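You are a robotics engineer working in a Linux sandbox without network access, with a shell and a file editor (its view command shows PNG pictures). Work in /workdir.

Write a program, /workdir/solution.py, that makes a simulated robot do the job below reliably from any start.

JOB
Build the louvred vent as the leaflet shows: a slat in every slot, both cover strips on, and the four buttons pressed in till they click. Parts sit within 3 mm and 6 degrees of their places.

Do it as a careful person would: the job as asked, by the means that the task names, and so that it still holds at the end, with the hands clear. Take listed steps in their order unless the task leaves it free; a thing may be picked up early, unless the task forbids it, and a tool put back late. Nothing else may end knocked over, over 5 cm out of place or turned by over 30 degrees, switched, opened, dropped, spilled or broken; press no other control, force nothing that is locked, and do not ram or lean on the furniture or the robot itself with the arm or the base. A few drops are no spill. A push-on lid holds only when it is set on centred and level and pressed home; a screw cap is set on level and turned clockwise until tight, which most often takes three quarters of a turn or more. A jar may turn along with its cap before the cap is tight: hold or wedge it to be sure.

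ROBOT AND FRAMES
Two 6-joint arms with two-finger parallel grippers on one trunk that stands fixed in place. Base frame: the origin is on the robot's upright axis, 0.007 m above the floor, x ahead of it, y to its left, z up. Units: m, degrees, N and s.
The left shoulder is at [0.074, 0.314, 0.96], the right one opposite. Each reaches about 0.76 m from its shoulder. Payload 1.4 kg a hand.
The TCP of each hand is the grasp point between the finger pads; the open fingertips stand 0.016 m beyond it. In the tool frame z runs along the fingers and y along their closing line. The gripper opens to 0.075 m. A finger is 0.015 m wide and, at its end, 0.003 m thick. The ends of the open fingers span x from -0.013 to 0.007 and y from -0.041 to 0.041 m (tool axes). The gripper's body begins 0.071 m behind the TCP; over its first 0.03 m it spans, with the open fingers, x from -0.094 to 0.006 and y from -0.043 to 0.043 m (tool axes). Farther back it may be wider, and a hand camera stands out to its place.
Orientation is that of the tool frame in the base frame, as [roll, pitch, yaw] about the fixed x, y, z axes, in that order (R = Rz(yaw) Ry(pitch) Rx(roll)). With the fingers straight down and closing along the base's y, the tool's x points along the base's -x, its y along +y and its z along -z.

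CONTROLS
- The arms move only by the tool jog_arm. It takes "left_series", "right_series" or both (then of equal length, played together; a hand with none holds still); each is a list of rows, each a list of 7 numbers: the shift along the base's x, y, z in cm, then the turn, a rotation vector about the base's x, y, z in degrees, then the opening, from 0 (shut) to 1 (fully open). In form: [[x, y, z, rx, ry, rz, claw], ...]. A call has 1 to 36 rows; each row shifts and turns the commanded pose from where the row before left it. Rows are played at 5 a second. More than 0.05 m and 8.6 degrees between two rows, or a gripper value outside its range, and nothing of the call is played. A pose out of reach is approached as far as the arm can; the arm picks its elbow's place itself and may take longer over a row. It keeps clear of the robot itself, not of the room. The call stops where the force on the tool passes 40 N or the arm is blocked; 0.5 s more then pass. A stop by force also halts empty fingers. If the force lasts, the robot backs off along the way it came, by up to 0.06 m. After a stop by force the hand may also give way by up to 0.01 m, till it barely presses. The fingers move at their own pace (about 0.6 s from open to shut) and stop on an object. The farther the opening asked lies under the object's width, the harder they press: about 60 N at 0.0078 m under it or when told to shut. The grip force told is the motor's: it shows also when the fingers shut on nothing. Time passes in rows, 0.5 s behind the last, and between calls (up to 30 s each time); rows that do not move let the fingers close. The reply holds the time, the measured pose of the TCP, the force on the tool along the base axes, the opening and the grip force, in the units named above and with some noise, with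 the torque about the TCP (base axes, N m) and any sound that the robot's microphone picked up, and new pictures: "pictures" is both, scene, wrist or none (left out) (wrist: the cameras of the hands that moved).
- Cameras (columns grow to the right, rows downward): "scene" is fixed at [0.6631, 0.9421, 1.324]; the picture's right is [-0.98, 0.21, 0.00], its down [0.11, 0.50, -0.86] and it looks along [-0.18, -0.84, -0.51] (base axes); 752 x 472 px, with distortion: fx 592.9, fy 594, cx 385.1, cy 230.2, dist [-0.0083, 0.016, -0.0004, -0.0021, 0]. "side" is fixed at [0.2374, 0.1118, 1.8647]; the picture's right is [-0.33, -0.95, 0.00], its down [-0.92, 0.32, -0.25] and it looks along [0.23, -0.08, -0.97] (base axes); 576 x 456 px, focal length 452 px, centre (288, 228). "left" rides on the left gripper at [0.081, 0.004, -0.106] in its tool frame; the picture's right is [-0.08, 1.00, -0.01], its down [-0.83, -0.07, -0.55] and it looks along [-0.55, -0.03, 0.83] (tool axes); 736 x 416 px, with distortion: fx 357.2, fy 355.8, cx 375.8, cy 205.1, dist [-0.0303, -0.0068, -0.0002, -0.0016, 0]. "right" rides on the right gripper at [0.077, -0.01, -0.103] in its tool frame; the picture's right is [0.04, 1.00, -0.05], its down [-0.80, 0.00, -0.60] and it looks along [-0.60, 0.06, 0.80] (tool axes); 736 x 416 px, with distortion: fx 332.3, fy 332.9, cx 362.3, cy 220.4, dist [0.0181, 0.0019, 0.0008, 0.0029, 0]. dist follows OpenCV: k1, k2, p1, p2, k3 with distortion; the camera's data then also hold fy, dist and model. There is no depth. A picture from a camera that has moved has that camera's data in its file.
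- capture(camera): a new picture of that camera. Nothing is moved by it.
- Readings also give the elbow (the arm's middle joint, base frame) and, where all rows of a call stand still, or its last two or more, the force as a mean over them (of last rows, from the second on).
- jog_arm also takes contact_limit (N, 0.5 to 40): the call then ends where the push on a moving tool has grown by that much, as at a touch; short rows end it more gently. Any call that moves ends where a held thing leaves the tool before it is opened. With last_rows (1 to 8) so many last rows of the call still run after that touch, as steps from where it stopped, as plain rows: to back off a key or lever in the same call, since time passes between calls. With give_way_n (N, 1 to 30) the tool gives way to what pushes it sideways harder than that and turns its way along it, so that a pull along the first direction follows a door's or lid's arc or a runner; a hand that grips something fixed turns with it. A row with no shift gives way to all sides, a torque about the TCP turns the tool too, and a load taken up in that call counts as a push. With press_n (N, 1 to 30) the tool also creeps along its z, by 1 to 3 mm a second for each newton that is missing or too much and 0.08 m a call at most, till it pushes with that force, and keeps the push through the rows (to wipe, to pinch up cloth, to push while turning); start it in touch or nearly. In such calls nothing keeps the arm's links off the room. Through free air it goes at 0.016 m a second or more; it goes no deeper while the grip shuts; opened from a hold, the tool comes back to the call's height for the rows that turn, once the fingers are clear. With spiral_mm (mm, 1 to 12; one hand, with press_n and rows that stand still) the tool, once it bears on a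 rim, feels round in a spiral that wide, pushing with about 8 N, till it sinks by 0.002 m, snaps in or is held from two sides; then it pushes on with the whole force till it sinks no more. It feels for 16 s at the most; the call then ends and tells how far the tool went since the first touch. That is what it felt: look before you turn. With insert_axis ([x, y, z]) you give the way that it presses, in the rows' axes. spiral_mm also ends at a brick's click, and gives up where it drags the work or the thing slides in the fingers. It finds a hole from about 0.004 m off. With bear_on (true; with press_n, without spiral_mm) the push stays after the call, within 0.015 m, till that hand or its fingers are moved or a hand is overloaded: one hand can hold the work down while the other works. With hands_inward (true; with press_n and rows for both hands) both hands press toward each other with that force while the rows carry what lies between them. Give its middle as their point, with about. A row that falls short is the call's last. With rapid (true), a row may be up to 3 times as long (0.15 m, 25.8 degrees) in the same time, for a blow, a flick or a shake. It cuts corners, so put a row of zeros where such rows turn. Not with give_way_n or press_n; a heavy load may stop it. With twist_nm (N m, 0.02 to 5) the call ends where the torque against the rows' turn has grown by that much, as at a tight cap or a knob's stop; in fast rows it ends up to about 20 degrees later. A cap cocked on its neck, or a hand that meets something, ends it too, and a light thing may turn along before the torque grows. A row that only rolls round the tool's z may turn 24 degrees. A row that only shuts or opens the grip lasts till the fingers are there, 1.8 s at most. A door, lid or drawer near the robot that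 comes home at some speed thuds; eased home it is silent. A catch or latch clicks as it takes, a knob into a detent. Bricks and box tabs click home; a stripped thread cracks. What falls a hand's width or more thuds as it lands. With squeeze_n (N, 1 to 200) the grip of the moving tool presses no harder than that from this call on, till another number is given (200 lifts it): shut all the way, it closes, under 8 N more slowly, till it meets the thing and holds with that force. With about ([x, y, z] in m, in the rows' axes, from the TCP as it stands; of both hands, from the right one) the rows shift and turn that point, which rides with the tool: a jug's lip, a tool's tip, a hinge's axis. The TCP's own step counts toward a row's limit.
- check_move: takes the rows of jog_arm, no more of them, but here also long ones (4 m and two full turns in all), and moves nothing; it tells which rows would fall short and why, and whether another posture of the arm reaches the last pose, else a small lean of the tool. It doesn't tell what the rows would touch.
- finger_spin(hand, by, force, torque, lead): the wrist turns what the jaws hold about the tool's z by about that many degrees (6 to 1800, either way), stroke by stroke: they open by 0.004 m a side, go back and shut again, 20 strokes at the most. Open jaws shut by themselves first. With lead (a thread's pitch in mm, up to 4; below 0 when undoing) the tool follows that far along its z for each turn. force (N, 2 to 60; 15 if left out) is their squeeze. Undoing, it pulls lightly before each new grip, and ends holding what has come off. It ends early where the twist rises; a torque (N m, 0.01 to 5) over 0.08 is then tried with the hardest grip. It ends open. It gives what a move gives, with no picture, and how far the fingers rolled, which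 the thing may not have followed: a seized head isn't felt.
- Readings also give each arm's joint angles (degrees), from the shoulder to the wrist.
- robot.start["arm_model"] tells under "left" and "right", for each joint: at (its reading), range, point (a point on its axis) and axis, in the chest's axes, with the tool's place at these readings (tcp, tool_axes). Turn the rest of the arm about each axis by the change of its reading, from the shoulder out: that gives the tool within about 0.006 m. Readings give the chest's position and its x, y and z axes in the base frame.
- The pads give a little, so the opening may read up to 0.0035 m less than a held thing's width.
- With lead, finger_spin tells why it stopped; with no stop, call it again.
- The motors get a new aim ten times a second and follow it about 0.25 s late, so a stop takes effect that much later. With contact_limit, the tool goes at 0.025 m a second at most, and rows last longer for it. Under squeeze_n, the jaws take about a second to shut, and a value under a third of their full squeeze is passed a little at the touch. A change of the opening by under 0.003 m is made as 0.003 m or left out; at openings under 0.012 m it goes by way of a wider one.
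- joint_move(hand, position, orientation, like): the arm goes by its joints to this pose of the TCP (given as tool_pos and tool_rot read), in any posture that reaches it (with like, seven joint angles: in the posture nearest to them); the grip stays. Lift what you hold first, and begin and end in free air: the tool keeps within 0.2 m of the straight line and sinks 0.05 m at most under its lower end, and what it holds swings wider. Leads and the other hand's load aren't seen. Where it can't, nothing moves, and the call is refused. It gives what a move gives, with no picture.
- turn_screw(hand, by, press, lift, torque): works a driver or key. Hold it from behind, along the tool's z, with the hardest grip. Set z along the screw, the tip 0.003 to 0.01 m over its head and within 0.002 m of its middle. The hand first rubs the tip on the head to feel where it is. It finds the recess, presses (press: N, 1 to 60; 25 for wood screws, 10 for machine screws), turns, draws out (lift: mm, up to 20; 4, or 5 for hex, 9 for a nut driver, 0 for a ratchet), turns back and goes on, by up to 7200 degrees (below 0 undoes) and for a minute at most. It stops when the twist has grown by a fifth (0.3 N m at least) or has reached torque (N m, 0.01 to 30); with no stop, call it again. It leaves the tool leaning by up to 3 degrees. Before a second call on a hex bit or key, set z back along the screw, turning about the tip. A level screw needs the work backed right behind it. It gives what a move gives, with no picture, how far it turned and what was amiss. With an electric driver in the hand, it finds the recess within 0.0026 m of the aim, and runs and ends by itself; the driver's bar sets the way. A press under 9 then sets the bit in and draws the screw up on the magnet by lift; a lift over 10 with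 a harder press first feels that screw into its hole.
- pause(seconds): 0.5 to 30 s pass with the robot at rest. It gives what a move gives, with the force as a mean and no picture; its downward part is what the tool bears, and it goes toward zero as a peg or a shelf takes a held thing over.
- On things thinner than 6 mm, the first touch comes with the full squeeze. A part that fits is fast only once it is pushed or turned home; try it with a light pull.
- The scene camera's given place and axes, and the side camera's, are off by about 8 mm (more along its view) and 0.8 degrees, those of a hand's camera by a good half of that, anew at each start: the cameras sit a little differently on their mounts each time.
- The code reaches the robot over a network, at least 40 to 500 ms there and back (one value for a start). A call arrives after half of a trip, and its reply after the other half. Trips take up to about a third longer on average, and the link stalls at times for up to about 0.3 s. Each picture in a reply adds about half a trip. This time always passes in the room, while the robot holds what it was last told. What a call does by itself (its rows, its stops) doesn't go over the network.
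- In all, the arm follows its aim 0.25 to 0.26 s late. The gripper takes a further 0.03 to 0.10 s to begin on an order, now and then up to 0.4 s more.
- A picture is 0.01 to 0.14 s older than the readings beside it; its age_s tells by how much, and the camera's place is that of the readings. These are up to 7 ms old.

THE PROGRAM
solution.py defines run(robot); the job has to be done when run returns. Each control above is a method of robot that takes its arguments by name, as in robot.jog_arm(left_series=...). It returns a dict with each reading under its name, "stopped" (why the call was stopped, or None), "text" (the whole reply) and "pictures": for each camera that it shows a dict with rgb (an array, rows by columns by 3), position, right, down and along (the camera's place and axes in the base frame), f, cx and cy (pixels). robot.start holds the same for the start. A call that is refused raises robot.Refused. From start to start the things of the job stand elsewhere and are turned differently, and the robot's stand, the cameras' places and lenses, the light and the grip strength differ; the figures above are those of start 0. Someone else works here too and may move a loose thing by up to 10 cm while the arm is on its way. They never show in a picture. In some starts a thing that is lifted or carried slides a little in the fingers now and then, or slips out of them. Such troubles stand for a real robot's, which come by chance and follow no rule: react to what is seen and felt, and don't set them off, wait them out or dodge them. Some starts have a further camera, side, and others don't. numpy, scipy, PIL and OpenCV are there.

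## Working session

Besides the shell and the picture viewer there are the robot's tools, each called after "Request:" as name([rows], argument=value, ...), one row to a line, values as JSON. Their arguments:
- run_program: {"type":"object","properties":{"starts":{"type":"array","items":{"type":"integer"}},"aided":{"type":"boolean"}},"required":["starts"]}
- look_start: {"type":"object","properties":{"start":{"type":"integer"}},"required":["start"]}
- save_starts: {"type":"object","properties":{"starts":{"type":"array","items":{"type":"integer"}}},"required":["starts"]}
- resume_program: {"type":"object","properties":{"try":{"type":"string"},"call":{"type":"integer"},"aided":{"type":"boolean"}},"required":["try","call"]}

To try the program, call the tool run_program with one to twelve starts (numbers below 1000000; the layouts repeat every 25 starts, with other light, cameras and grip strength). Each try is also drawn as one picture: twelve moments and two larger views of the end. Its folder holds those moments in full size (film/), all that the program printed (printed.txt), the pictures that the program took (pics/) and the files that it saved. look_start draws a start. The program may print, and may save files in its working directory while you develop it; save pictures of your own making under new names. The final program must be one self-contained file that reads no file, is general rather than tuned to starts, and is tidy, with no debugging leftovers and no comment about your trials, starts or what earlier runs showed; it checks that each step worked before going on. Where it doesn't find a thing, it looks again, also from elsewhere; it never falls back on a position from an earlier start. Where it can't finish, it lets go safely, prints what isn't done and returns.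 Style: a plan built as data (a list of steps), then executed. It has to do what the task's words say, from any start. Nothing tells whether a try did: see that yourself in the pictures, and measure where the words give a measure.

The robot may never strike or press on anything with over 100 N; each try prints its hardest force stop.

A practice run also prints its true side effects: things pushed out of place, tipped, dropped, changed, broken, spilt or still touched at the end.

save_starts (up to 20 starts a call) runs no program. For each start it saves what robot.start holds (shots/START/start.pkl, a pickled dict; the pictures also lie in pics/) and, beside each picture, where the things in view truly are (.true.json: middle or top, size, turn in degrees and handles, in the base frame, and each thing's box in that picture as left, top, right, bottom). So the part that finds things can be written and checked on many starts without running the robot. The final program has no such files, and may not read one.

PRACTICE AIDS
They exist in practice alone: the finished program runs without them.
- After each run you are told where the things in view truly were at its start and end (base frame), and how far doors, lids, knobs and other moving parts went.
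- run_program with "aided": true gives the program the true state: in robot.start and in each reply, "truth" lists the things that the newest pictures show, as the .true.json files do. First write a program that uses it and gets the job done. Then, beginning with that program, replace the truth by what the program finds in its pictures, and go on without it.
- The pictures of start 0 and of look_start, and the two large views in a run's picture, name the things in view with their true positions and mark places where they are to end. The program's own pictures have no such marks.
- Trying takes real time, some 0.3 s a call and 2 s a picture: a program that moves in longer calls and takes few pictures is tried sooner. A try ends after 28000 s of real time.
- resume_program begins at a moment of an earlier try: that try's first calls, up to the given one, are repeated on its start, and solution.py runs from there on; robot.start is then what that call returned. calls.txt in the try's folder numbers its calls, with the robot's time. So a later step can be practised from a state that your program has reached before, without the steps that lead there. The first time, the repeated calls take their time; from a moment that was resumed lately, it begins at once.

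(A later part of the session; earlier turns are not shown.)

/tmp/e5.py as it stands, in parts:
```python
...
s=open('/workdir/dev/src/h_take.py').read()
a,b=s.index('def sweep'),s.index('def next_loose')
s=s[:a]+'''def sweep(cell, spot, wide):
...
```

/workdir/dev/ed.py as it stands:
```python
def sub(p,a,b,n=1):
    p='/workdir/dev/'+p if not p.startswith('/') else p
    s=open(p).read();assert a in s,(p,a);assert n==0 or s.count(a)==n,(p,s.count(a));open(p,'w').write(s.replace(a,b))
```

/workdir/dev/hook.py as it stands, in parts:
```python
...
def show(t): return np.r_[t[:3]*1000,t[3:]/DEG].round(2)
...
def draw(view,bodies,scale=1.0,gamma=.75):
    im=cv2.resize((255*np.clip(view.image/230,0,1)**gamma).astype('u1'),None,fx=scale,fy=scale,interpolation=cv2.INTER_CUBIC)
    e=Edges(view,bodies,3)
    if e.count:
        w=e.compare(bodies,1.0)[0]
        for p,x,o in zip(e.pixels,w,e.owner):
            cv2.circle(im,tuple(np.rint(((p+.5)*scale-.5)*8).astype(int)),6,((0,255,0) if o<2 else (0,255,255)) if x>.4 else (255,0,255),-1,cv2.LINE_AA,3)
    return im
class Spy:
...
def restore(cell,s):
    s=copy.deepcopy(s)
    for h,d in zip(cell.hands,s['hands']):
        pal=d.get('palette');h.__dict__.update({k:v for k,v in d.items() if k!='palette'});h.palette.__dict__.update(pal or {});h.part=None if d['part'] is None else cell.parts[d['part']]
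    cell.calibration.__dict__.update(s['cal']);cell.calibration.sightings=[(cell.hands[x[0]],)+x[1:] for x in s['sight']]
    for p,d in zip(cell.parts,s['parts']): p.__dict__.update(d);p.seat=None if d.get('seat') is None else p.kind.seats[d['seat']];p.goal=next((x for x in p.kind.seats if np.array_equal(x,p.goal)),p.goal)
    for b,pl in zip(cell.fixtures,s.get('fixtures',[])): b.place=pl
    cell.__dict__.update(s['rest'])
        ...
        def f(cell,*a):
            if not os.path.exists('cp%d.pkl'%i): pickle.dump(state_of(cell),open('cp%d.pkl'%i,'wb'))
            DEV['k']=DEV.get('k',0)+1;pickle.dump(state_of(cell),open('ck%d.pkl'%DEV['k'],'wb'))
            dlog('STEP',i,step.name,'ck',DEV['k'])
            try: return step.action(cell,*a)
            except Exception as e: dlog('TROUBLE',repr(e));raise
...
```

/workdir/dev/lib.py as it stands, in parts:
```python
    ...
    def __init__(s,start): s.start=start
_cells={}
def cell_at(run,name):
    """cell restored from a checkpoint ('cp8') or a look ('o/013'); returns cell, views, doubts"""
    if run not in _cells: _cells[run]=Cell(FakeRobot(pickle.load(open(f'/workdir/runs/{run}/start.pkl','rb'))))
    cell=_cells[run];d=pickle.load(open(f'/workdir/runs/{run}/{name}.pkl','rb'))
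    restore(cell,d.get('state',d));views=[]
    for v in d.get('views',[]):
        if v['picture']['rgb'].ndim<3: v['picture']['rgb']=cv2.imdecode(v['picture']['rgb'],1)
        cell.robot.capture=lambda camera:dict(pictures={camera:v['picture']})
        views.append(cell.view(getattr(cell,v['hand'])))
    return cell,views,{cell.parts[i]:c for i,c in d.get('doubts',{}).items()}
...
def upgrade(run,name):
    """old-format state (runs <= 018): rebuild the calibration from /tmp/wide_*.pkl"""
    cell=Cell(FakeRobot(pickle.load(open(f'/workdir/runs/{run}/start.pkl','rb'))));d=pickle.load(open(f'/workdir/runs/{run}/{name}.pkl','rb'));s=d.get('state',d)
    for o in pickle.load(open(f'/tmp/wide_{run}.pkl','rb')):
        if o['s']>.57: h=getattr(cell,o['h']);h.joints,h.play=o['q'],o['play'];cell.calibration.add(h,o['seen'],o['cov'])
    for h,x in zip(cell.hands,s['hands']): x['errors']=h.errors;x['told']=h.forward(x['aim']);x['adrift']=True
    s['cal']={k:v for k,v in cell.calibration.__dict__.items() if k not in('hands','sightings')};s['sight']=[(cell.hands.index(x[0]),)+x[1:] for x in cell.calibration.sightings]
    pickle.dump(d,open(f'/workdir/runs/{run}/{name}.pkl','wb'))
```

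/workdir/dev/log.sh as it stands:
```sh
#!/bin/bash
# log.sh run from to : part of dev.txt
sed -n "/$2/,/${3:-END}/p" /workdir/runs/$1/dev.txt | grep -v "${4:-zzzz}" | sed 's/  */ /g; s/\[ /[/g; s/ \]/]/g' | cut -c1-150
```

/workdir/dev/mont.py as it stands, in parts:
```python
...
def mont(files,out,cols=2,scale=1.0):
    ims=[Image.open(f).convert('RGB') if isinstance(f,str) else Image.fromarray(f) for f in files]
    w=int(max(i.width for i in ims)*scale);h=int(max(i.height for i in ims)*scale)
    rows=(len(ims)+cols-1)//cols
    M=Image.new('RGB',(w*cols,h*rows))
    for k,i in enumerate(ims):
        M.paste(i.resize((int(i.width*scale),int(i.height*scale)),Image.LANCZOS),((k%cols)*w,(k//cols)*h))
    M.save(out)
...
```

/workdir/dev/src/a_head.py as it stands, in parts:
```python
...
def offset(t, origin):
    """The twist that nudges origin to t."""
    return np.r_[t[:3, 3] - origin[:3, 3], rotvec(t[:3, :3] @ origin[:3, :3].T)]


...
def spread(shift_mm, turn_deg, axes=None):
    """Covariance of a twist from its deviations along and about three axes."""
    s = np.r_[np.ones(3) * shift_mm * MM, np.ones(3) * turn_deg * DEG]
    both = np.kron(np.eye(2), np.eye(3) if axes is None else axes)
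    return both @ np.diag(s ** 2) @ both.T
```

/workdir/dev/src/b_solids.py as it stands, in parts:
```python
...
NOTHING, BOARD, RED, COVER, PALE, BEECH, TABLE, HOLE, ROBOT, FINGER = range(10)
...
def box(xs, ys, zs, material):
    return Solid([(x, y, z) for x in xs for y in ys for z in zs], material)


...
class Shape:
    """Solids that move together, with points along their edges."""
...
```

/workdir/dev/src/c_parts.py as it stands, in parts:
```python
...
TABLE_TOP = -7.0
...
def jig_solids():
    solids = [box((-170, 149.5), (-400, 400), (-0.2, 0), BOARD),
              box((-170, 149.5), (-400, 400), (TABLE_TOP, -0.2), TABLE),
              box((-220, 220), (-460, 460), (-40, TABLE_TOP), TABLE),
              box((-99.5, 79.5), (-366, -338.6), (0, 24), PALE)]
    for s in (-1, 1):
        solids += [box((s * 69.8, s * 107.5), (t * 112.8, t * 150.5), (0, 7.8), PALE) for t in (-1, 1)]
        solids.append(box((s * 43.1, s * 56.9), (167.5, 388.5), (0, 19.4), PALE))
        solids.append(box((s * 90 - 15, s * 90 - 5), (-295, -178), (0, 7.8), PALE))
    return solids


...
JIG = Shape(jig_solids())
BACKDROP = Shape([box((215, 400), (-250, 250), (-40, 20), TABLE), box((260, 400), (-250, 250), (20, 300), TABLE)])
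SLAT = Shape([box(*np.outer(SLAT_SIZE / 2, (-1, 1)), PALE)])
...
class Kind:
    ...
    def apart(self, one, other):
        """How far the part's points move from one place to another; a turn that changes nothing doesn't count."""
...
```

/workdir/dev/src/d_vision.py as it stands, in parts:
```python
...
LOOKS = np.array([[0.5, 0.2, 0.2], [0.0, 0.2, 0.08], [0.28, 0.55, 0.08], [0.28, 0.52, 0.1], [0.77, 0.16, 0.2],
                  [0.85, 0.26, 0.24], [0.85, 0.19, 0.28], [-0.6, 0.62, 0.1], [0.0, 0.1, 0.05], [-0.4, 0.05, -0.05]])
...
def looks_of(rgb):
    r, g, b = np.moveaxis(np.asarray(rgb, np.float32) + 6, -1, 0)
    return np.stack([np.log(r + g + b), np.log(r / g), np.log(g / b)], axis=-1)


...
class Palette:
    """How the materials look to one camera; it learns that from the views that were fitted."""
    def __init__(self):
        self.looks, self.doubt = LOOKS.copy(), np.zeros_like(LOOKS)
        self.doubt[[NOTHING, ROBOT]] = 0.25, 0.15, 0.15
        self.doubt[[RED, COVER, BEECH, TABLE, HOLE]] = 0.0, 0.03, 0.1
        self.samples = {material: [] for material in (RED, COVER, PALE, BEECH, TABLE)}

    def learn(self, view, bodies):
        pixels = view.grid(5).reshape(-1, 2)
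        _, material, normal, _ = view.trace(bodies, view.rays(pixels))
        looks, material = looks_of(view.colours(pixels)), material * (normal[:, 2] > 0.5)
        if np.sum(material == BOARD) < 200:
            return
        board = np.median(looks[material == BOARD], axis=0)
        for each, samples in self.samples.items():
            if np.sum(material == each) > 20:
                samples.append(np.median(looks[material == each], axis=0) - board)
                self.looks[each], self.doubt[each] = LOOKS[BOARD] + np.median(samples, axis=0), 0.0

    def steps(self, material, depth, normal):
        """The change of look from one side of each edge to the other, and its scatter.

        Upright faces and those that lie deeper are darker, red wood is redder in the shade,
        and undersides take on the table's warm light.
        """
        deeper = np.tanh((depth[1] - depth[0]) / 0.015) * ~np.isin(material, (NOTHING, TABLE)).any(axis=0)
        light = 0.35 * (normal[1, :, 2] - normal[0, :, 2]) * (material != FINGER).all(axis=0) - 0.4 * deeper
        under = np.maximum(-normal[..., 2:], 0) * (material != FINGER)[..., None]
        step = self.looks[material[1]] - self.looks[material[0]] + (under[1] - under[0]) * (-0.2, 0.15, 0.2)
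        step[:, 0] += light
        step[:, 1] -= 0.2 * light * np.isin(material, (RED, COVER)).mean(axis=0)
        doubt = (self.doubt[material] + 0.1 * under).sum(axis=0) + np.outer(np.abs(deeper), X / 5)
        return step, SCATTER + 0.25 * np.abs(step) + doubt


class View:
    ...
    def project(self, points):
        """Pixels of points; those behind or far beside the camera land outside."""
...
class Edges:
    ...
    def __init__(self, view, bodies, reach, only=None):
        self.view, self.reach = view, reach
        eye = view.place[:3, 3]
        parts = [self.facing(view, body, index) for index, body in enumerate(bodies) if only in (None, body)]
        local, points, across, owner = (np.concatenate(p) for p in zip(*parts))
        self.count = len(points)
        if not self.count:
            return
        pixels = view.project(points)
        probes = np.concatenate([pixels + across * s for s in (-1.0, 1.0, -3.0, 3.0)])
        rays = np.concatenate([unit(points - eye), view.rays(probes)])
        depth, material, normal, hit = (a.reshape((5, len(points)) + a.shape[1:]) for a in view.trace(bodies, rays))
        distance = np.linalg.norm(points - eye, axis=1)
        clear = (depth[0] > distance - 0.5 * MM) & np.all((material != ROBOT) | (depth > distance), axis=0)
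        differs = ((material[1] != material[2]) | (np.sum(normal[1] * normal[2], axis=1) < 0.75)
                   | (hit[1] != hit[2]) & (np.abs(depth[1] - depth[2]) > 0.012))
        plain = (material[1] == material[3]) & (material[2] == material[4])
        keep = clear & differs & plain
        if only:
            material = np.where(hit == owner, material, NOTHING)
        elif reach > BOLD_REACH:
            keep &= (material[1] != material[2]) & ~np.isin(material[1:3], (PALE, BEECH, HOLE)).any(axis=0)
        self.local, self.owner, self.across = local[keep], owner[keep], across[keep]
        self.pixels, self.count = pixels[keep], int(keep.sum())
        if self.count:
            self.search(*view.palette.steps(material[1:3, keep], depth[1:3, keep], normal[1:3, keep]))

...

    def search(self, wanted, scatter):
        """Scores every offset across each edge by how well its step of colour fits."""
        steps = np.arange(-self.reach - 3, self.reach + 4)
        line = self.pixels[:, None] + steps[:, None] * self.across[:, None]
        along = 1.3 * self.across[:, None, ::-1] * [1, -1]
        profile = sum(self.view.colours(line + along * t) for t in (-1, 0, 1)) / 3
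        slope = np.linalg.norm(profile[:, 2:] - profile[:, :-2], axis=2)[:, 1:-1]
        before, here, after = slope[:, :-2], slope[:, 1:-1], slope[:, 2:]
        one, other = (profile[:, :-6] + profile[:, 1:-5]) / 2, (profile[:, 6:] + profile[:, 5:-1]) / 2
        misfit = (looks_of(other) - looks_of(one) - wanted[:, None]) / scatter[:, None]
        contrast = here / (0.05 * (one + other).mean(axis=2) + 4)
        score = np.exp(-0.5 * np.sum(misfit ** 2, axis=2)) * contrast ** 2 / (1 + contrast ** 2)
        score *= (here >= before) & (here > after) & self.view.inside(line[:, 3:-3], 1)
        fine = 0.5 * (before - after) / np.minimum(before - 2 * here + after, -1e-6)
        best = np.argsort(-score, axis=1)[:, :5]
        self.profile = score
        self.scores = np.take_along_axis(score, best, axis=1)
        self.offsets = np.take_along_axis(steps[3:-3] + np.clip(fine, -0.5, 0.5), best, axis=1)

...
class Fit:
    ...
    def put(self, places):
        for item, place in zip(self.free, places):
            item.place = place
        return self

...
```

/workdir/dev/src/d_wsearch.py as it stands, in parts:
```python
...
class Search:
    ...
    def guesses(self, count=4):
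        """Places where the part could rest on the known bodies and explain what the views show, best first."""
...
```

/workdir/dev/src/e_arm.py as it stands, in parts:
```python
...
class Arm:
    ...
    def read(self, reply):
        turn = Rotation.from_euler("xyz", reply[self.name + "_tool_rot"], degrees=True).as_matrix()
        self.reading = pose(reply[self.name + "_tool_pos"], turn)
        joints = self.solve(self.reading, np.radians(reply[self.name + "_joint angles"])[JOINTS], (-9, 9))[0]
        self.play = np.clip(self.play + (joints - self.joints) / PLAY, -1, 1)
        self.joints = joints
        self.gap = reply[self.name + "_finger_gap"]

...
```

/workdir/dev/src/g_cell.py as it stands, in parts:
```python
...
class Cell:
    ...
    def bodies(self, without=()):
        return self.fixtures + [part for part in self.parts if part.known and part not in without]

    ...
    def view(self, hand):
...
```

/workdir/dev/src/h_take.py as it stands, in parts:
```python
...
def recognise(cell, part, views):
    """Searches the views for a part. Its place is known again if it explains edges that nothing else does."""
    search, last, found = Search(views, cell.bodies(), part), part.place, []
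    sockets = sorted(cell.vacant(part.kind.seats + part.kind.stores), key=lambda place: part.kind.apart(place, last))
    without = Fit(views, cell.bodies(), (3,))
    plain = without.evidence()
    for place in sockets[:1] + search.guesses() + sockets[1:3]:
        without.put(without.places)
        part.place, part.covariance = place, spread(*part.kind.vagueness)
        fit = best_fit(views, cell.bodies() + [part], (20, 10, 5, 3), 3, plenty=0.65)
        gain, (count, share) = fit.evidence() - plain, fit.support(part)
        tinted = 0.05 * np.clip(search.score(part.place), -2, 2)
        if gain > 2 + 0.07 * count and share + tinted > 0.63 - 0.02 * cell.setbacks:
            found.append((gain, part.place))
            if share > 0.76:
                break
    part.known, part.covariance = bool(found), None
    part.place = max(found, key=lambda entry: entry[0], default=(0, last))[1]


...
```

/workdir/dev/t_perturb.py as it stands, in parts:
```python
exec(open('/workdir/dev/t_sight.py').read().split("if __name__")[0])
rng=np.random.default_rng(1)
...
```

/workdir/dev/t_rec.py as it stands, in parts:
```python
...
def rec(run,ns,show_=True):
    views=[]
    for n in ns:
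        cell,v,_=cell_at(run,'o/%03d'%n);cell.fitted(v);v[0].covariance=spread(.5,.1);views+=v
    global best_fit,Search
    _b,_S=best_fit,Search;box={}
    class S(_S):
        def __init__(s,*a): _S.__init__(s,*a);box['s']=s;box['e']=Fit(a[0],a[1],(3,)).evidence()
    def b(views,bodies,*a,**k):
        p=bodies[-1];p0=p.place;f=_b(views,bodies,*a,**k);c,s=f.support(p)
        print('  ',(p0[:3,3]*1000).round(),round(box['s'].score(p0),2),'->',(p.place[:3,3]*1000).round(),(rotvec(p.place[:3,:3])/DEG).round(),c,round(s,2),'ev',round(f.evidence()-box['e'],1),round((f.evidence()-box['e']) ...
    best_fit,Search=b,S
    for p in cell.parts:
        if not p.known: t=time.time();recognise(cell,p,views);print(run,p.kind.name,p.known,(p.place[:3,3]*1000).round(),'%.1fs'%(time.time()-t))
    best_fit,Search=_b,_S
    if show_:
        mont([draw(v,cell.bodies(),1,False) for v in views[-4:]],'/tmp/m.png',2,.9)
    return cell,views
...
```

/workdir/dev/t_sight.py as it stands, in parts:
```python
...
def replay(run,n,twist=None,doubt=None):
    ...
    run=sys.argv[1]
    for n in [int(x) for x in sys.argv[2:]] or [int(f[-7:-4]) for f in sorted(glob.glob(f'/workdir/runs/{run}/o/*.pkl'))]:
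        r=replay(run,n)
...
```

Request:
resume_program(try="022_start12", call=286, aided=true)

```text
start 12: the program ran to its end; ended at 1077 s after 178 calls; force stops 0; side effects: none; picture: runs/024_start12/film.png
truly, at the start (base frame, m): louvre slat middle [0.558, 0.41, 0.777], turned 93.0 degrees; louvre slat middle [0.56, 0.378, 0.777], turned 93.0 degrees; louvre slat middle [0.562, 0.346, 0.777], turned 93.0 degrees; louvre slat middle [0.563, 0.314, 0.777], turned 93.0 degrees; louvre slat middle [0.565, 0.282, 0.777], turned 93.0 degrees; louvre slat middle [0.567, 0.25, 0.777], turned 93.0 degrees; louvre slat middle [0.569, 0.218, 0.777], turned 93.0 degrees; cover strip middle [0.567, -0.167, 0.763], turned 2.0 degrees; cover strip middle [0.575, -0.229, 0.763], turned -176.0 degrees; beech button middle [0.512, -0.32, 0.77], turned -163.0 degrees; beech button middle [0.562, -0.317, 0.77], turned 42.0 degrees; beech button middle [0.612, -0.315, 0.77], turned 24.0 degrees; beech button middle [0.662, -0.312, 0.77], turned 159.0 degrees
truly, at the end (base frame, m): louvre slat middle [0.574, 0.132, 0.773], turned -87.0 degrees; louvre slat middle [0.575, 0.1, 0.773], turned -87.0 degrees; louvre slat middle [0.577, 0.068, 0.773], turned -87.0 degrees; louvre slat middle [0.579, 0.036, 0.773], turned -87.0 degrees; louvre slat middle [0.58, 0.004, 0.773], turned -87.0 degrees; louvre slat middle [0.582, -0.028, 0.773], turned -87.0 degrees; louvre slat middle [0.584, -0.06, 0.773], turned -87.0 degrees; cover strip middle [0.661, 0.041, 0.798], turned 93.0 degrees; cover strip middle [0.497, 0.031, 0.798], turned -87.0 degrees; beech button middle [0.512, -0.32, 0.77], turned -163.0 degrees; beech button middle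 [0.562, -0.317, 0.77], turned 42.0 degrees; beech button middle [0.471, -0.266, 0.758], turned -175.0 degrees; beech button middle [0.654, 0.159, 0.799], turned -175.0 degrees
button 1: a button slipped out of the right hand
button 2: a button slipped out of the right hand
button 2: a button slipped out of the right hand
button 2: the button in the right hand was not made out
button 2: the button in the right hand was not made out
button 2: the button in the right hand was not made out
button 2: the button in the right hand was not made out
button 2: the button in the right hand was not made out
LEFT ['button 2', 'button 3', 'button 4']
```

```bash
cd /workdir; grep "TRUTH\|recognise\|TROUBLE\|heard" runs/024_start12/dev.txt | sed 's/  */ /g' | cut -c1-100
```

```text
[294 671s] TROUBLE Setback('a button slipped out of the right hand')
[298 680s] TRUTH button [ 65. -352. 20.] yaw 145.0 tilt 0 off 50
[302 690s] recognise button 3 views to 4 True [ 65. -352. 24.] [ 1. -1. 1.]
[340 779s] jog_arm ['heard: snap']
[354 804s] TROUBLE Setback('a button slipped out of the right hand')
[358 813s] TRUTH button [ 15. -351. 20.] yaw 24.0 tilt 0 off 50
[362 825s] recognise button 3 views to 14 True [ 14. -352. 24.] [-0. 1. -2.]
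[370 842s] TROUBLE Setback('a button slipped out of the right hand')
[373 847s] TRUTH button [ 15. -352. 20.] yaw 24.0 tilt 0 off 50
[377 855s] recognise button 3 views to 18 True [ 15. -353. 24.] [-3. -1. 5.]
[417 938s] TROUBLE Setback('the button in the right hand was not made out')
[430 970s] TROUBLE Setback('the button in the right hand was not made out')
[435 986s] TROUBLE Setback('the button in the right hand was not made out')
[447 1017s] TROUBLE Setback('the button in the right hand was not made out')
[458 1047s] TRUTH button [ 82. -112. 77.] yaw 54.0 tilt 9 off 8
[458 1047s] TROUBLE Setback('the button in the right hand was not made out')
```

```bash
cd /workdir && dev/log.sh 024_start12 "views to 18" "ck 5" "look" | cut -c1-120 | head -40
```

```text
[377 855s] recognise button 3 views to 18 True [15. -353. 24.] [-3. -1. 5.]
[379 861s] button [(23, 0.82)] moved [-0.08 -0.2 -0.07 0.2 -0.18 0.01] sd [0.37 0.22 0.29]
[380 864s] lead r take err [-1.6 0.4 -1.7 -0.1 0.3 -0.] gap 28.4
[381 866s] lead r settle err [2.2 -0.3 0.9 -0. -0.4 -0.1] gap 28.4
[382 867s] lead r settle err [-2. 0.1 -2.4 -0. 0.3 0.] gap 28.4
[383 868s] lead r settle err [-1.4 -0.2 -1.5 0.1 0.3 0.] gap 28.4
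[384 869s] grip right None 14.4
[389 880s] button [(11, 0.61), (33, 0.5)] moved [0.59 -1.72 0.32 -0.56 -0.12 -0.08] sd [0.76 0.39 0.38]
[390 886s] lead r set_button err [0.2 0.3 -2.5 0. -0.1 0.2] gap 14.3
[391 888s] lead r settle err [-0.4 -0.1 1.7 0. 0.3 -0.2] gap 14.3
[392 892s] lead r set_button err [1.8 0.7 7.5 0.3 -0.6 -0.1] gap 14.3
[395 893s] button [(10, 0.57), (34, 0.51)] moved [-1.05 -1.05 0.11 -0.5 0.28 -0.05] sd [0.78 0.4 0.4]
[396 900s] lead r set_button err [-0.9 -0.9 -2.2 0. 0.1 -0.] gap 14.3
[397 902s] lead r settle err [1. 0.3 -1.9 -0.1 0. -0.1] gap 14.3
[398 903s] lead r settle err [-0.4 0.1 -2. 0.1 0.2 -0.1] gap 14.3
[399 907s] lead r set_button err [1.8 0.7 7. 0.3 -0.8 -0.1] gap 14.3
[402 909s] button [(10, 0.69), (38, 0.52)] moved [-1.41 -1.42 -1.67 -0.41 2.1 -0.01] sd [0.76 0.36 0.41]
[403 915s] lead r set_button err [-1.2 -0.8 -3.7 -0.2 0.4 -0.2] gap 14.4
[404 916s] lead r settle err [-0.9 -0.5 -1.9 -0.3 0.2 0.1] gap 14.4
[405 917s] lead r settle err [2. 0.9 3.3 0.2 -0.3 -0.] gap 14.4
[406 918s] lead r settle err [0.9 0.2 1.5 0. -0.1 -0.1] gap 14.4
[407 922s] lead r set_button err [0.7 0.2 5.8 0.2 -0.4 -0.1] gap 14.4
[410 924s] button [(10, 0.62), (38, 0.47)] moved [-0.41 -0.89 -0.34 -0.02 0.56 -0.01] sd [0.79 0.37 0.52]
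[411 930s] lead r set_button err [-1. -0.7 -1.9 -0. 0.4 -0.] gap 14.4
[412 931s] lead r settle err [-0.9 -0.1 -1.2 -0.1 0.2 -0.1] gap 14.4
[413 932s] lead r settle err [-0.3 -0.3 -0.1 0.2 0. 0.1] gap 14.4
[414 936s] lead r set_button err [0.7 -0.4 5.9 0.2 -0.3 0.] gap 14.4
[417 938s] button [(10, 0.54), (42, 0.41)] moved [0.39 -0.31 0.59 -0.11 1.16 0.03] sd [0.88 0.38 0.49]
[417 938s] TROUBLE Setback('the button in the right hand was not made out')
[417 938s] STEP 12 button 2 ck 6
[422 954s] button [(9, 0.58), (40, 0.51)] moved [0.08 -0.43 0.76 -0.09 1.29 0.02] sd [0.89 0.38 0.43]
[423 961s] lead r set_button err [-1.2 -0.6 -3.2 -0.2 0.4 0.] gap 14.4
[424 962s] lead r settle err [-0.6 0.7 -1.8 0. 0.3 0.] gap 14.4
[425 963s] lead r settle err [-0.9 -0.2 -2.1 -0.1 0.2 0.] gap 14.4
[426 964s] lead r settle err [0.2 0.5 1.2 0.2 -0.2 0.] gap 14.4
[427 968s] lead r set_button err [1.7 0.5 6.7 0.3 -0.7 -0.] gap 14.4
[430 970s] button [(9, 0.51), (38, 0.46)] moved [0.46 -0.09 -0.05 -0.21 0.55 0.02] sd [0.87 0.38 0.5]
[430 970s] TROUBLE Setback('the button in the right hand was not made out')
[430 970s] STEP 12 button 2 ck 7
[435 986s] button [(10, 0.47), (38, 0.48)] moved [0.94 -0.52 0.01 -0.06 0.26 0.] sd [0.85 0.38 0.48]
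```

```bash
cd /workdir && cat > dev/zoom.py <<'E'
# python3 dev/zoom.py half scale run n [run n ...] : crops round the sighted part (replayed), raw + overlay
import sys;A=sys.argv[1:];__name__='x'
exec(open('/workdir/dev/t_sight.py').read())
h,sc=int(A[0]),float(A[1]);ims=[]
for run,n in zip(A[2::2],A[3::2]):
    r=replay(run,int(n));f=r['fit'];r['part'].place=r['place'];print(run,n,r['sup'],show(offset(r['place'],r['before'])))
    for v in f.views:
        c=np.clip(v.project(r['place'][:3,3]),h,v.size-h);a,b=((c-h)*sc).astype(int),((c+h)*sc).astype(int)
        ims+=[draw(v,f.bodies,sc,False,d)[a[1]:b[1],a[0]:b[0]] for d in (False,True)]
mont(ims,'/tmp/m.png',4,1)
E
python3 dev/zoom.py 45 3.4 024_start12 20 022_start12 66 022_start15 66 022_start9 66
```

```text
024_start12 20 [(11, 0.61), (33, 0.5)] [ 1.15 -1.41  0.32 -0.48 -0.31 -0.07]
022_start12 66 [(13, 0.63), (33, 0.56)] [ 0.19 -0.31  0.61 -0.21 -0.07 -0.01]
022_start15 66 [(14, 0.64), (33, 0.55)] [-0.61  0.28  0.15  0.39 -0.22 -0.  ]
022_start9 66 [(12, 0.7), (30, 0.72)] [ 0.35 -0.71 -0.7  -0.04 -0.4  -0.01]
```

View /tmp/m.png

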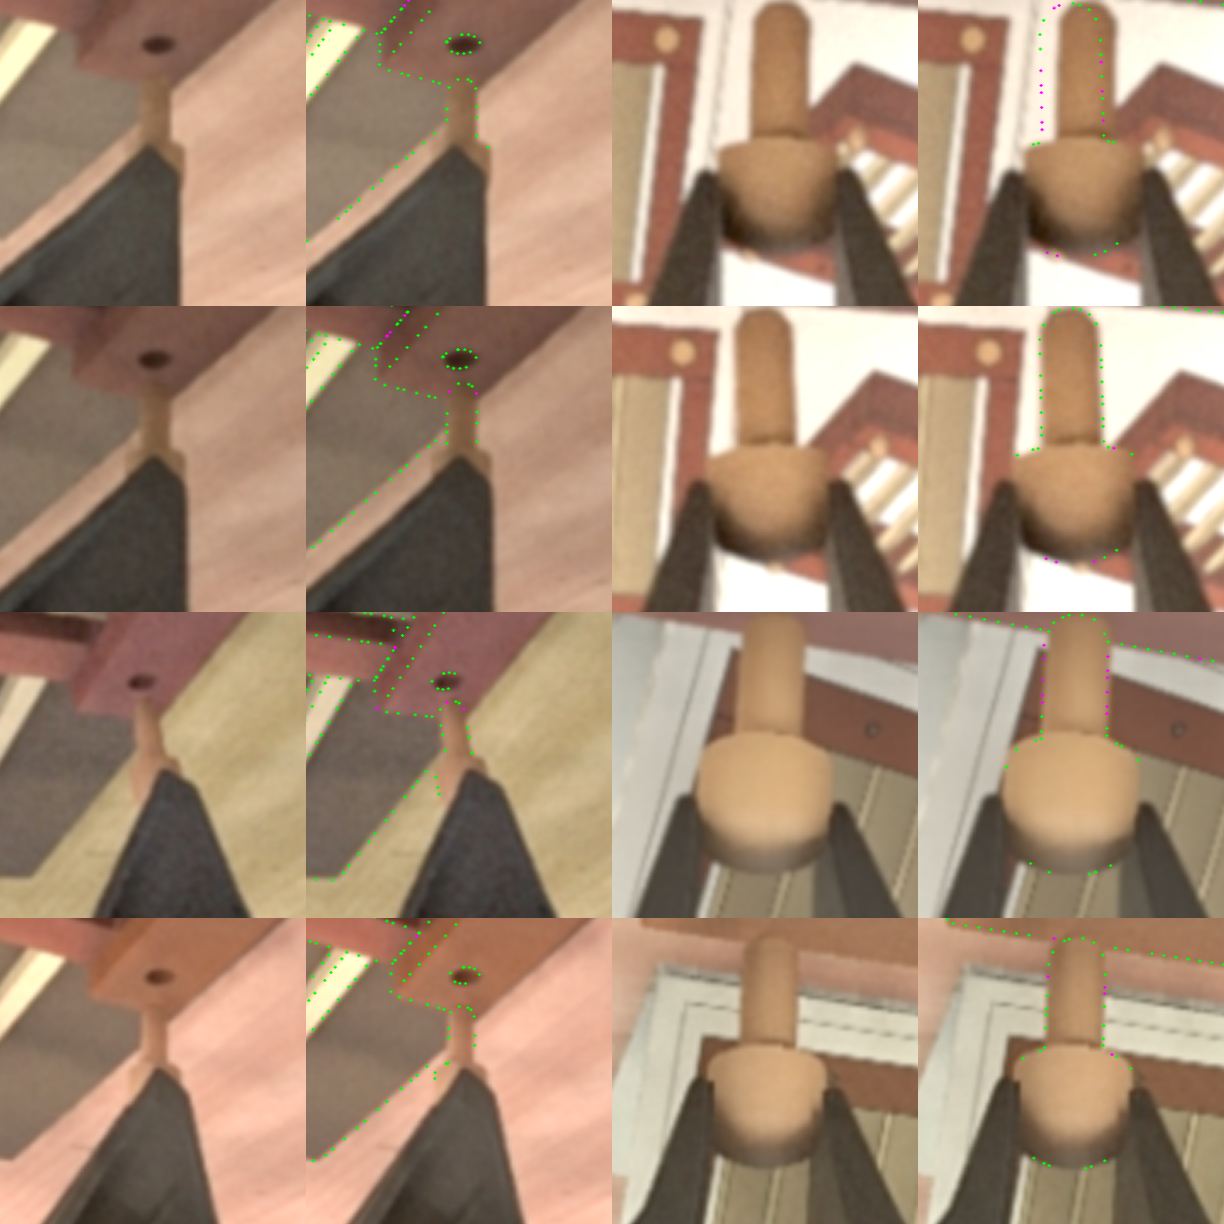

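```bash
cd /workdir && cp -r dev/src /tmp/src_before && cat dev/t_perturb.py && cat > dev/t_all.py <<'E'
# python3 dev/t_all.py out every phase runs... : replays sights, stores results
import sys;A=sys.argv[1:];__name__='x'
exec(open('/workdir/dev/t_sight.py').read())
if os.environ.get('PATCH'): exec(os.environ['PATCH'])
res={};k=0
for run in A[3:]:
    for f in sorted(glob.glob(f'/workdir/runs/{run}/o/*.pkl')):
        d=pickle.load(open(f,'rb'))
        if not d['doubts']: continue
        k+=1
        if k%(int(A[1]) if list(d['doubts'])[0]<7 else 1)!=0: continue
        r=replay(run,int(f[-7:-4]));s=np.array(r['sup'])
        what=r['part'].kind.name+' '+(('air' if r['place'][2,3]>.13 else 'held') if r['held'] else 'seat' if r['guesses'] else 'pick')
        res[run,int(f[-7:-4])]=dict(what=what,ok=r['ok'],share=s[:,0]@s[:,1]/max(1,s[:,0].sum()),place=r['place'],before=r['before'],moved=r['part'].kind.apart(r['place'],r['before']))
pickle.dump(res,open(A[0],'wb'))
for w in sorted({r['what'] for r in res.values()}):
    x=[(r['share'],r['moved']*1000,k) for k,r in res.items() if r['what']==w]
    print('%-12s'%w,len(x),'share',np.percentile([a[0] for a in x],(0,10,50)),min(x)[2],'moved',np.percentile([a[1] for a in x],(50,90,100)),max(x,key=lambda a:a[1])[2])
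E
time python3 dev/t_all.py /tmp/base.pkl 3 0 022_start12 022_start15 021_start5 022_start13 024_start12 021_start2
```

```text
exec(open('/workdir/dev/t_sight.py').read().split("if __name__")[0])
rng=np.random.default_rng(1)
for run in sys.argv[1:]:
  for n in [int(f[-7:-4]) for f in sorted(glob.glob(f'/workdir/runs/{run}/o/*.pkl'))]:
    r=replay(run,n)
    if not r or r['part'].kind is BUTTONS or r['part'].kind is SLATS and r['before'][2,3]>.12: continue
    if not r['held']: print(n,r['part'].kind.name,'seat' if r['guesses'] else 'pick',r['ok'],r['sup'],show(offset(r['place'],r['before']))[:3].round(1));continue
    ref=r['place'];out=[]
    for ang,sh in ((6,3),(-10,4),(15,6)):
        def tw(cell,part,h):
            t=cell.tool(h[0]);a=rng.uniform(0,6.28)
            return t@pose((sh*MM*np.cos(a),0,sh*MM*np.sin(a)),rot(Y*ang*DEG))@inv(t)@ref
        q=replay(run,n,tw);out.append('%s%.1f(%.2f)'%('' if q['ok'] else 'NO',q['part'].kind.apart(q['place'],ref)*1000,np.average([s for c,s in q['sup']],weights=[c+1e-9 for c,s in q['sup']])))
    print(n,r['part'].kind.name,'held',r['sup'],show(offset(ref,r['before']))[:3].round(1),*out,flush=True)
button held  35 share [0.43 0.47 0.68] ('024_start12', 24) moved [0.82 1.68 3.01] ('024_start12', 22)
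button pick  25 share [0.7  0.74 0.79] ('021_start2', 65) moved [0.34 0.45 0.52] ('022_start13', 65)
button seat  23 share [0.7  0.74 0.81] ('022_start15', 67) moved [1.2  2.27 2.37] ('022_start13', 74)
slat air     11 share [0.67 0.71 0.73] ('021_start5', 35) moved [1.73 3.11 3.2 ] ('022_start15', 32)
slat held    21 share [0.68 0.7  0.77] ('021_start2', 24) moved [1.33 2.11 2.37] ('022_start13', 43)
slat pick    11 share [0.75 0.76 0.81] ('021_start5', 23) moved [1.41 2.63 2.82] ('022_start15', 26)
slat seat    10 share [0.67 0.67 0.69] ('022_start12', 30) moved [0.27 0.8  0.83] ('021_start2', 45)
strip held   16 share [0.71 0.71 0.75] ('022_start13', 57) moved [1.45 1.85 2.  ] ('021_start2', 52)
strip pick   8 share [0.81 0.82 0.85] ('022_start13', 51) moved [0.41 0.6  0.64] ('022_start13', 51)
strip seat   8 share [0.68 0.68 0.74] ('022_start12', 58) moved [0.58 0.83 1.05] ('022_start12', 54)
real	4m32.486s
user	5m2.930s
sys	0m1.045s
```

```bash
cd /workdir && cat > /tmp/e6.py <<'E'
exec(open('/workdir/dev/ed.py').read())
sub('src/d_vision.py','''for material in (RED, COVER, PALE, BEECH, TABLE)}
''','''for material in (RED, COVER, PALE, BEECH, TABLE)}
        self.casts = []
''')
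sub('src/d_vision.py','''        for each, samples in self.samples.items():
''','''        self.casts.append(board - LOOKS[BOARD])
        self.doubt[NOTHING] = 0.1, 0.0, 0.03
        for each, samples in self.samples.items():
''')
sub('src/d_vision.py','''    def steps(self, material, depth, normal):''','''    def change(self, material, colours):
        """The change of look across edges; a side of unknown material counts as looking as usual."""
        looks = looks_of(colours)
        if self.casts:
            looks[material == NOTHING] = self.looks[NOTHING] + np.median(self.casts, axis=0)
        return looks[1] - looks[0]

    def steps(self, material, depth, normal):''')
sub('src/d_vision.py','''            self.search(*view.palette.steps(material[1:3, keep], depth[1:3, keep], normal[1:3, keep]))''','''            self.search(material[1:3, keep], depth[1:3, keep], normal[1:3, keep])''')
sub('src/d_vision.py','''    def search(self, wanted, scatter):
        """Scores every offset across each edge by how well its step of colour fits."""
''','''    def search(self, material, depth, normal):
        """Scores every offset across each edge by how well its step of colour fits."""
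        wanted, scatter = self.view.palette.steps(material, depth, normal)
''')
sub('src/d_vision.py','(looks_of(other) - looks_of(one) - wanted[:, None])','(self.view.palette.change(material, [one, other]) - wanted[:, None])')
sub('src/c_parts.py','box((-220, 220), (-460, 460), (-40, TABLE_TOP), TABLE)','box((-220, 185), (-460, 460), (-40, TABLE_TOP), TABLE)')
sub('src/c_parts.py','''BACKDROP = Shape([box((215, 400), (-250, 250), (-40, 20), TABLE), box((260, 400), (-250, 250), (20, 300), TABLE)])''','''BACKDROP = Shape([box((-220, 400), (-600, 600), (-40, TABLE_TOP), TABLE),
                  box((215, 400), (-250, 250), (-40, 20), TABLE), box((260, 400), (-250, 250), (20, 300), TABLE)])''')
sub('lib.py','''    restore(cell,d.get('state',d));views=[]
''','''    s=d.get('state',d)
    if 'casts' not in s['hands'][0]['palette'] and run not in _casts:
        _casts[run]=None;c={'left':[],'right':[]}
        for n in range(1,13):
            _,v,_=cell_at(run,'o/%03d'%n);p=Palette();p.learn(v[0],cell.bodies());c[v[0].hand.name]+=p.casts
        _casts[run]=c
    restore(cell,s);views=[]
    for h in cell.hands:
        if _casts.get(run): h.palette.casts=list(_casts[run][h.name]);h.palette.doubt[NOTHING]=ND
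''')
sub('lib.py','_cells={}','_cells={};_casts={};ND=(.1,0,.03)')
sub('src/h_take.py','''    for place in sockets[:1] + search.guesses() + sockets[1:3]:
        without.put(without.places)
        part.place, part.covariance = place, spread(*part.kind.vagueness)
''','''    shift, turn = part.kind.vagueness
    sockets = [(place, spread(shift, 1)) for place in sockets]
    for part.place, part.covariance in sockets[:1] + [(p, spread(shift, turn)) for p in search.guesses()] + sockets[1:3]:
        without.put(without.places)
''')
E
python3 /tmp/e6.py; export OMP_NUM_THREADS=1 OPENBLAS_NUM_THREADS=1; (python3 dev/t_all.py /tmp/new.pkl 3 0 022_start12 022_start15 021_start5 022_start13 024_start12 021_start2 > /tmp/o1 & PATCH="ND=(.2,.04,.1)" python3 dev/t_all.py /tmp/new2.pkl 3 0 022_start12 022_start15 021_start5 022_start13 024_start12 021_start2 > /tmp/o2; wait); cat /tmp/o1 /tmp/o2
```

```text
button held  35 share [0.27 0.31 0.69] ('024_start12', 31) moved [1.08 4.21 6.2 ] ('024_start12', 24)
button pick  25 share [0.7  0.74 0.79] ('021_start2', 65) moved [0.34 0.43 0.49] ('021_start2', 59)
button seat  23 share [0.75 0.76 0.82] ('022_start15', 67) moved [1.2  2.27 2.37] ('022_start13', 74)
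slat air     11 share [0.71 0.74 0.78] ('021_start5', 35) moved [1.93 3.17 3.2 ] ('022_start15', 17)
slat held    21 share [0.69 0.71 0.77] ('021_start2', 24) moved [1.35 2.15 2.44] ('022_start15', 23)
slat pick    11 share [0.75 0.76 0.81] ('021_start5', 23) moved [1.41 2.64 2.8 ] ('022_start15', 26)
slat seat    10 share [0.67 0.67 0.69] ('022_start12', 30) moved [0.27 0.8  0.83] ('021_start2', 45)
strip held   16 share [0.71 0.71 0.76] ('021_start2', 52) moved [1.44 1.85 2.  ] ('021_start2', 52)
strip pick   8 share [0.81 0.82 0.85] ('022_start13', 51) moved [0.4  0.61 0.64] ('022_start13', 51)
strip seat   8 share [0.68 0.69 0.74] ('021_start2', 58) moved [0.58 0.83 1.05] ('022_start12', 54)
button held  35 share [0.37 0.42 0.7 ] ('024_start12', 29) moved [1.09 3.04 4.26] ('024_start12', 22)
button pick  25 share [0.7  0.74 0.79] ('021_start2', 65) moved [0.34 0.43 0.49] ('021_start2', 59)
button seat  23 share [0.75 0.76 0.82] ('022_start15', 67) moved [1.2  2.27 2.36] ('022_start13', 74)
slat air     11 share [0.73 0.75 0.79] ('021_start5', 35) moved [1.95 3.21 3.21] ('022_start15', 17)
slat held    21 share [0.69 0.71 0.77] ('021_start2', 24) moved [1.35 2.19 2.42] ('022_start15', 23)
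slat pick    11 share [0.75 0.76 0.81] ('021_start5', 23) moved [1.41 2.63 2.8 ] ('022_start15', 26)
slat seat    10 share [0.67 0.67 0.69] ('022_start12', 30) moved [0.27 0.8  0.83] ('021_start2', 45)
strip held   16 share [0.71 0.72 0.76] ('022_start13', 57) moved [1.45 1.85 1.99] ('021_start2', 52)
strip pick   8 share [0.81 0.82 0.85] ('022_start13', 51) moved [0.41 0.61 0.64] ('022_start13', 51)
strip seat   8 share [0.68 0.69 0.74] ('021_start2', 58) moved [0.58 0.83 1.05] ('022_start12', 54)
```

```bash
cd /workdir && ls dev dev/src && cat dev/cfg.txt && wc -l dev/src/*.py
```

```text
dev:
base0.py
build.py
cfg.txt
dry.py
ed.py
geo.py
geo1.pkl
hook.py
kin.py
lib.py
log.sh
mont.py
near.py
plot.py
res.sh
src
t_all.py
t_lying.py
t_perturb.py
t_rec.py
t_sight.py
x_button.py
x_fine.py
x_reach.py
zoom.py

dev/src:
a_head.py
b_solids.py
c_parts.py
d_vision.py
d_wsearch.py
e_arm.py
f_hands.py
g_cell.py
h_survey.py
h_take.py
i_slats.py
j_strips.py
k_buttons.py
z_plan.py
dict(resume='/workdir/runs/022_start12',step=11,chaos={9:2,10:2,11:2,12:1})
    80 dev/src/a_head.py
   129 dev/src/b_solids.py
   145 dev/src/c_parts.py
   343 dev/src/d_vision.py
   101 dev/src/d_wsearch.py
   123 dev/src/e_arm.py
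   146 dev/src/f_hands.py
   365 dev/src/g_cell.py
    41 dev/src/h_survey.py
   153 dev/src/h_take.py
   166 dev/src/i_slats.py
   116 dev/src/j_strips.py
   118 dev/src/k_buttons.py
    45 dev/src/z_plan.py
  2071 total
```

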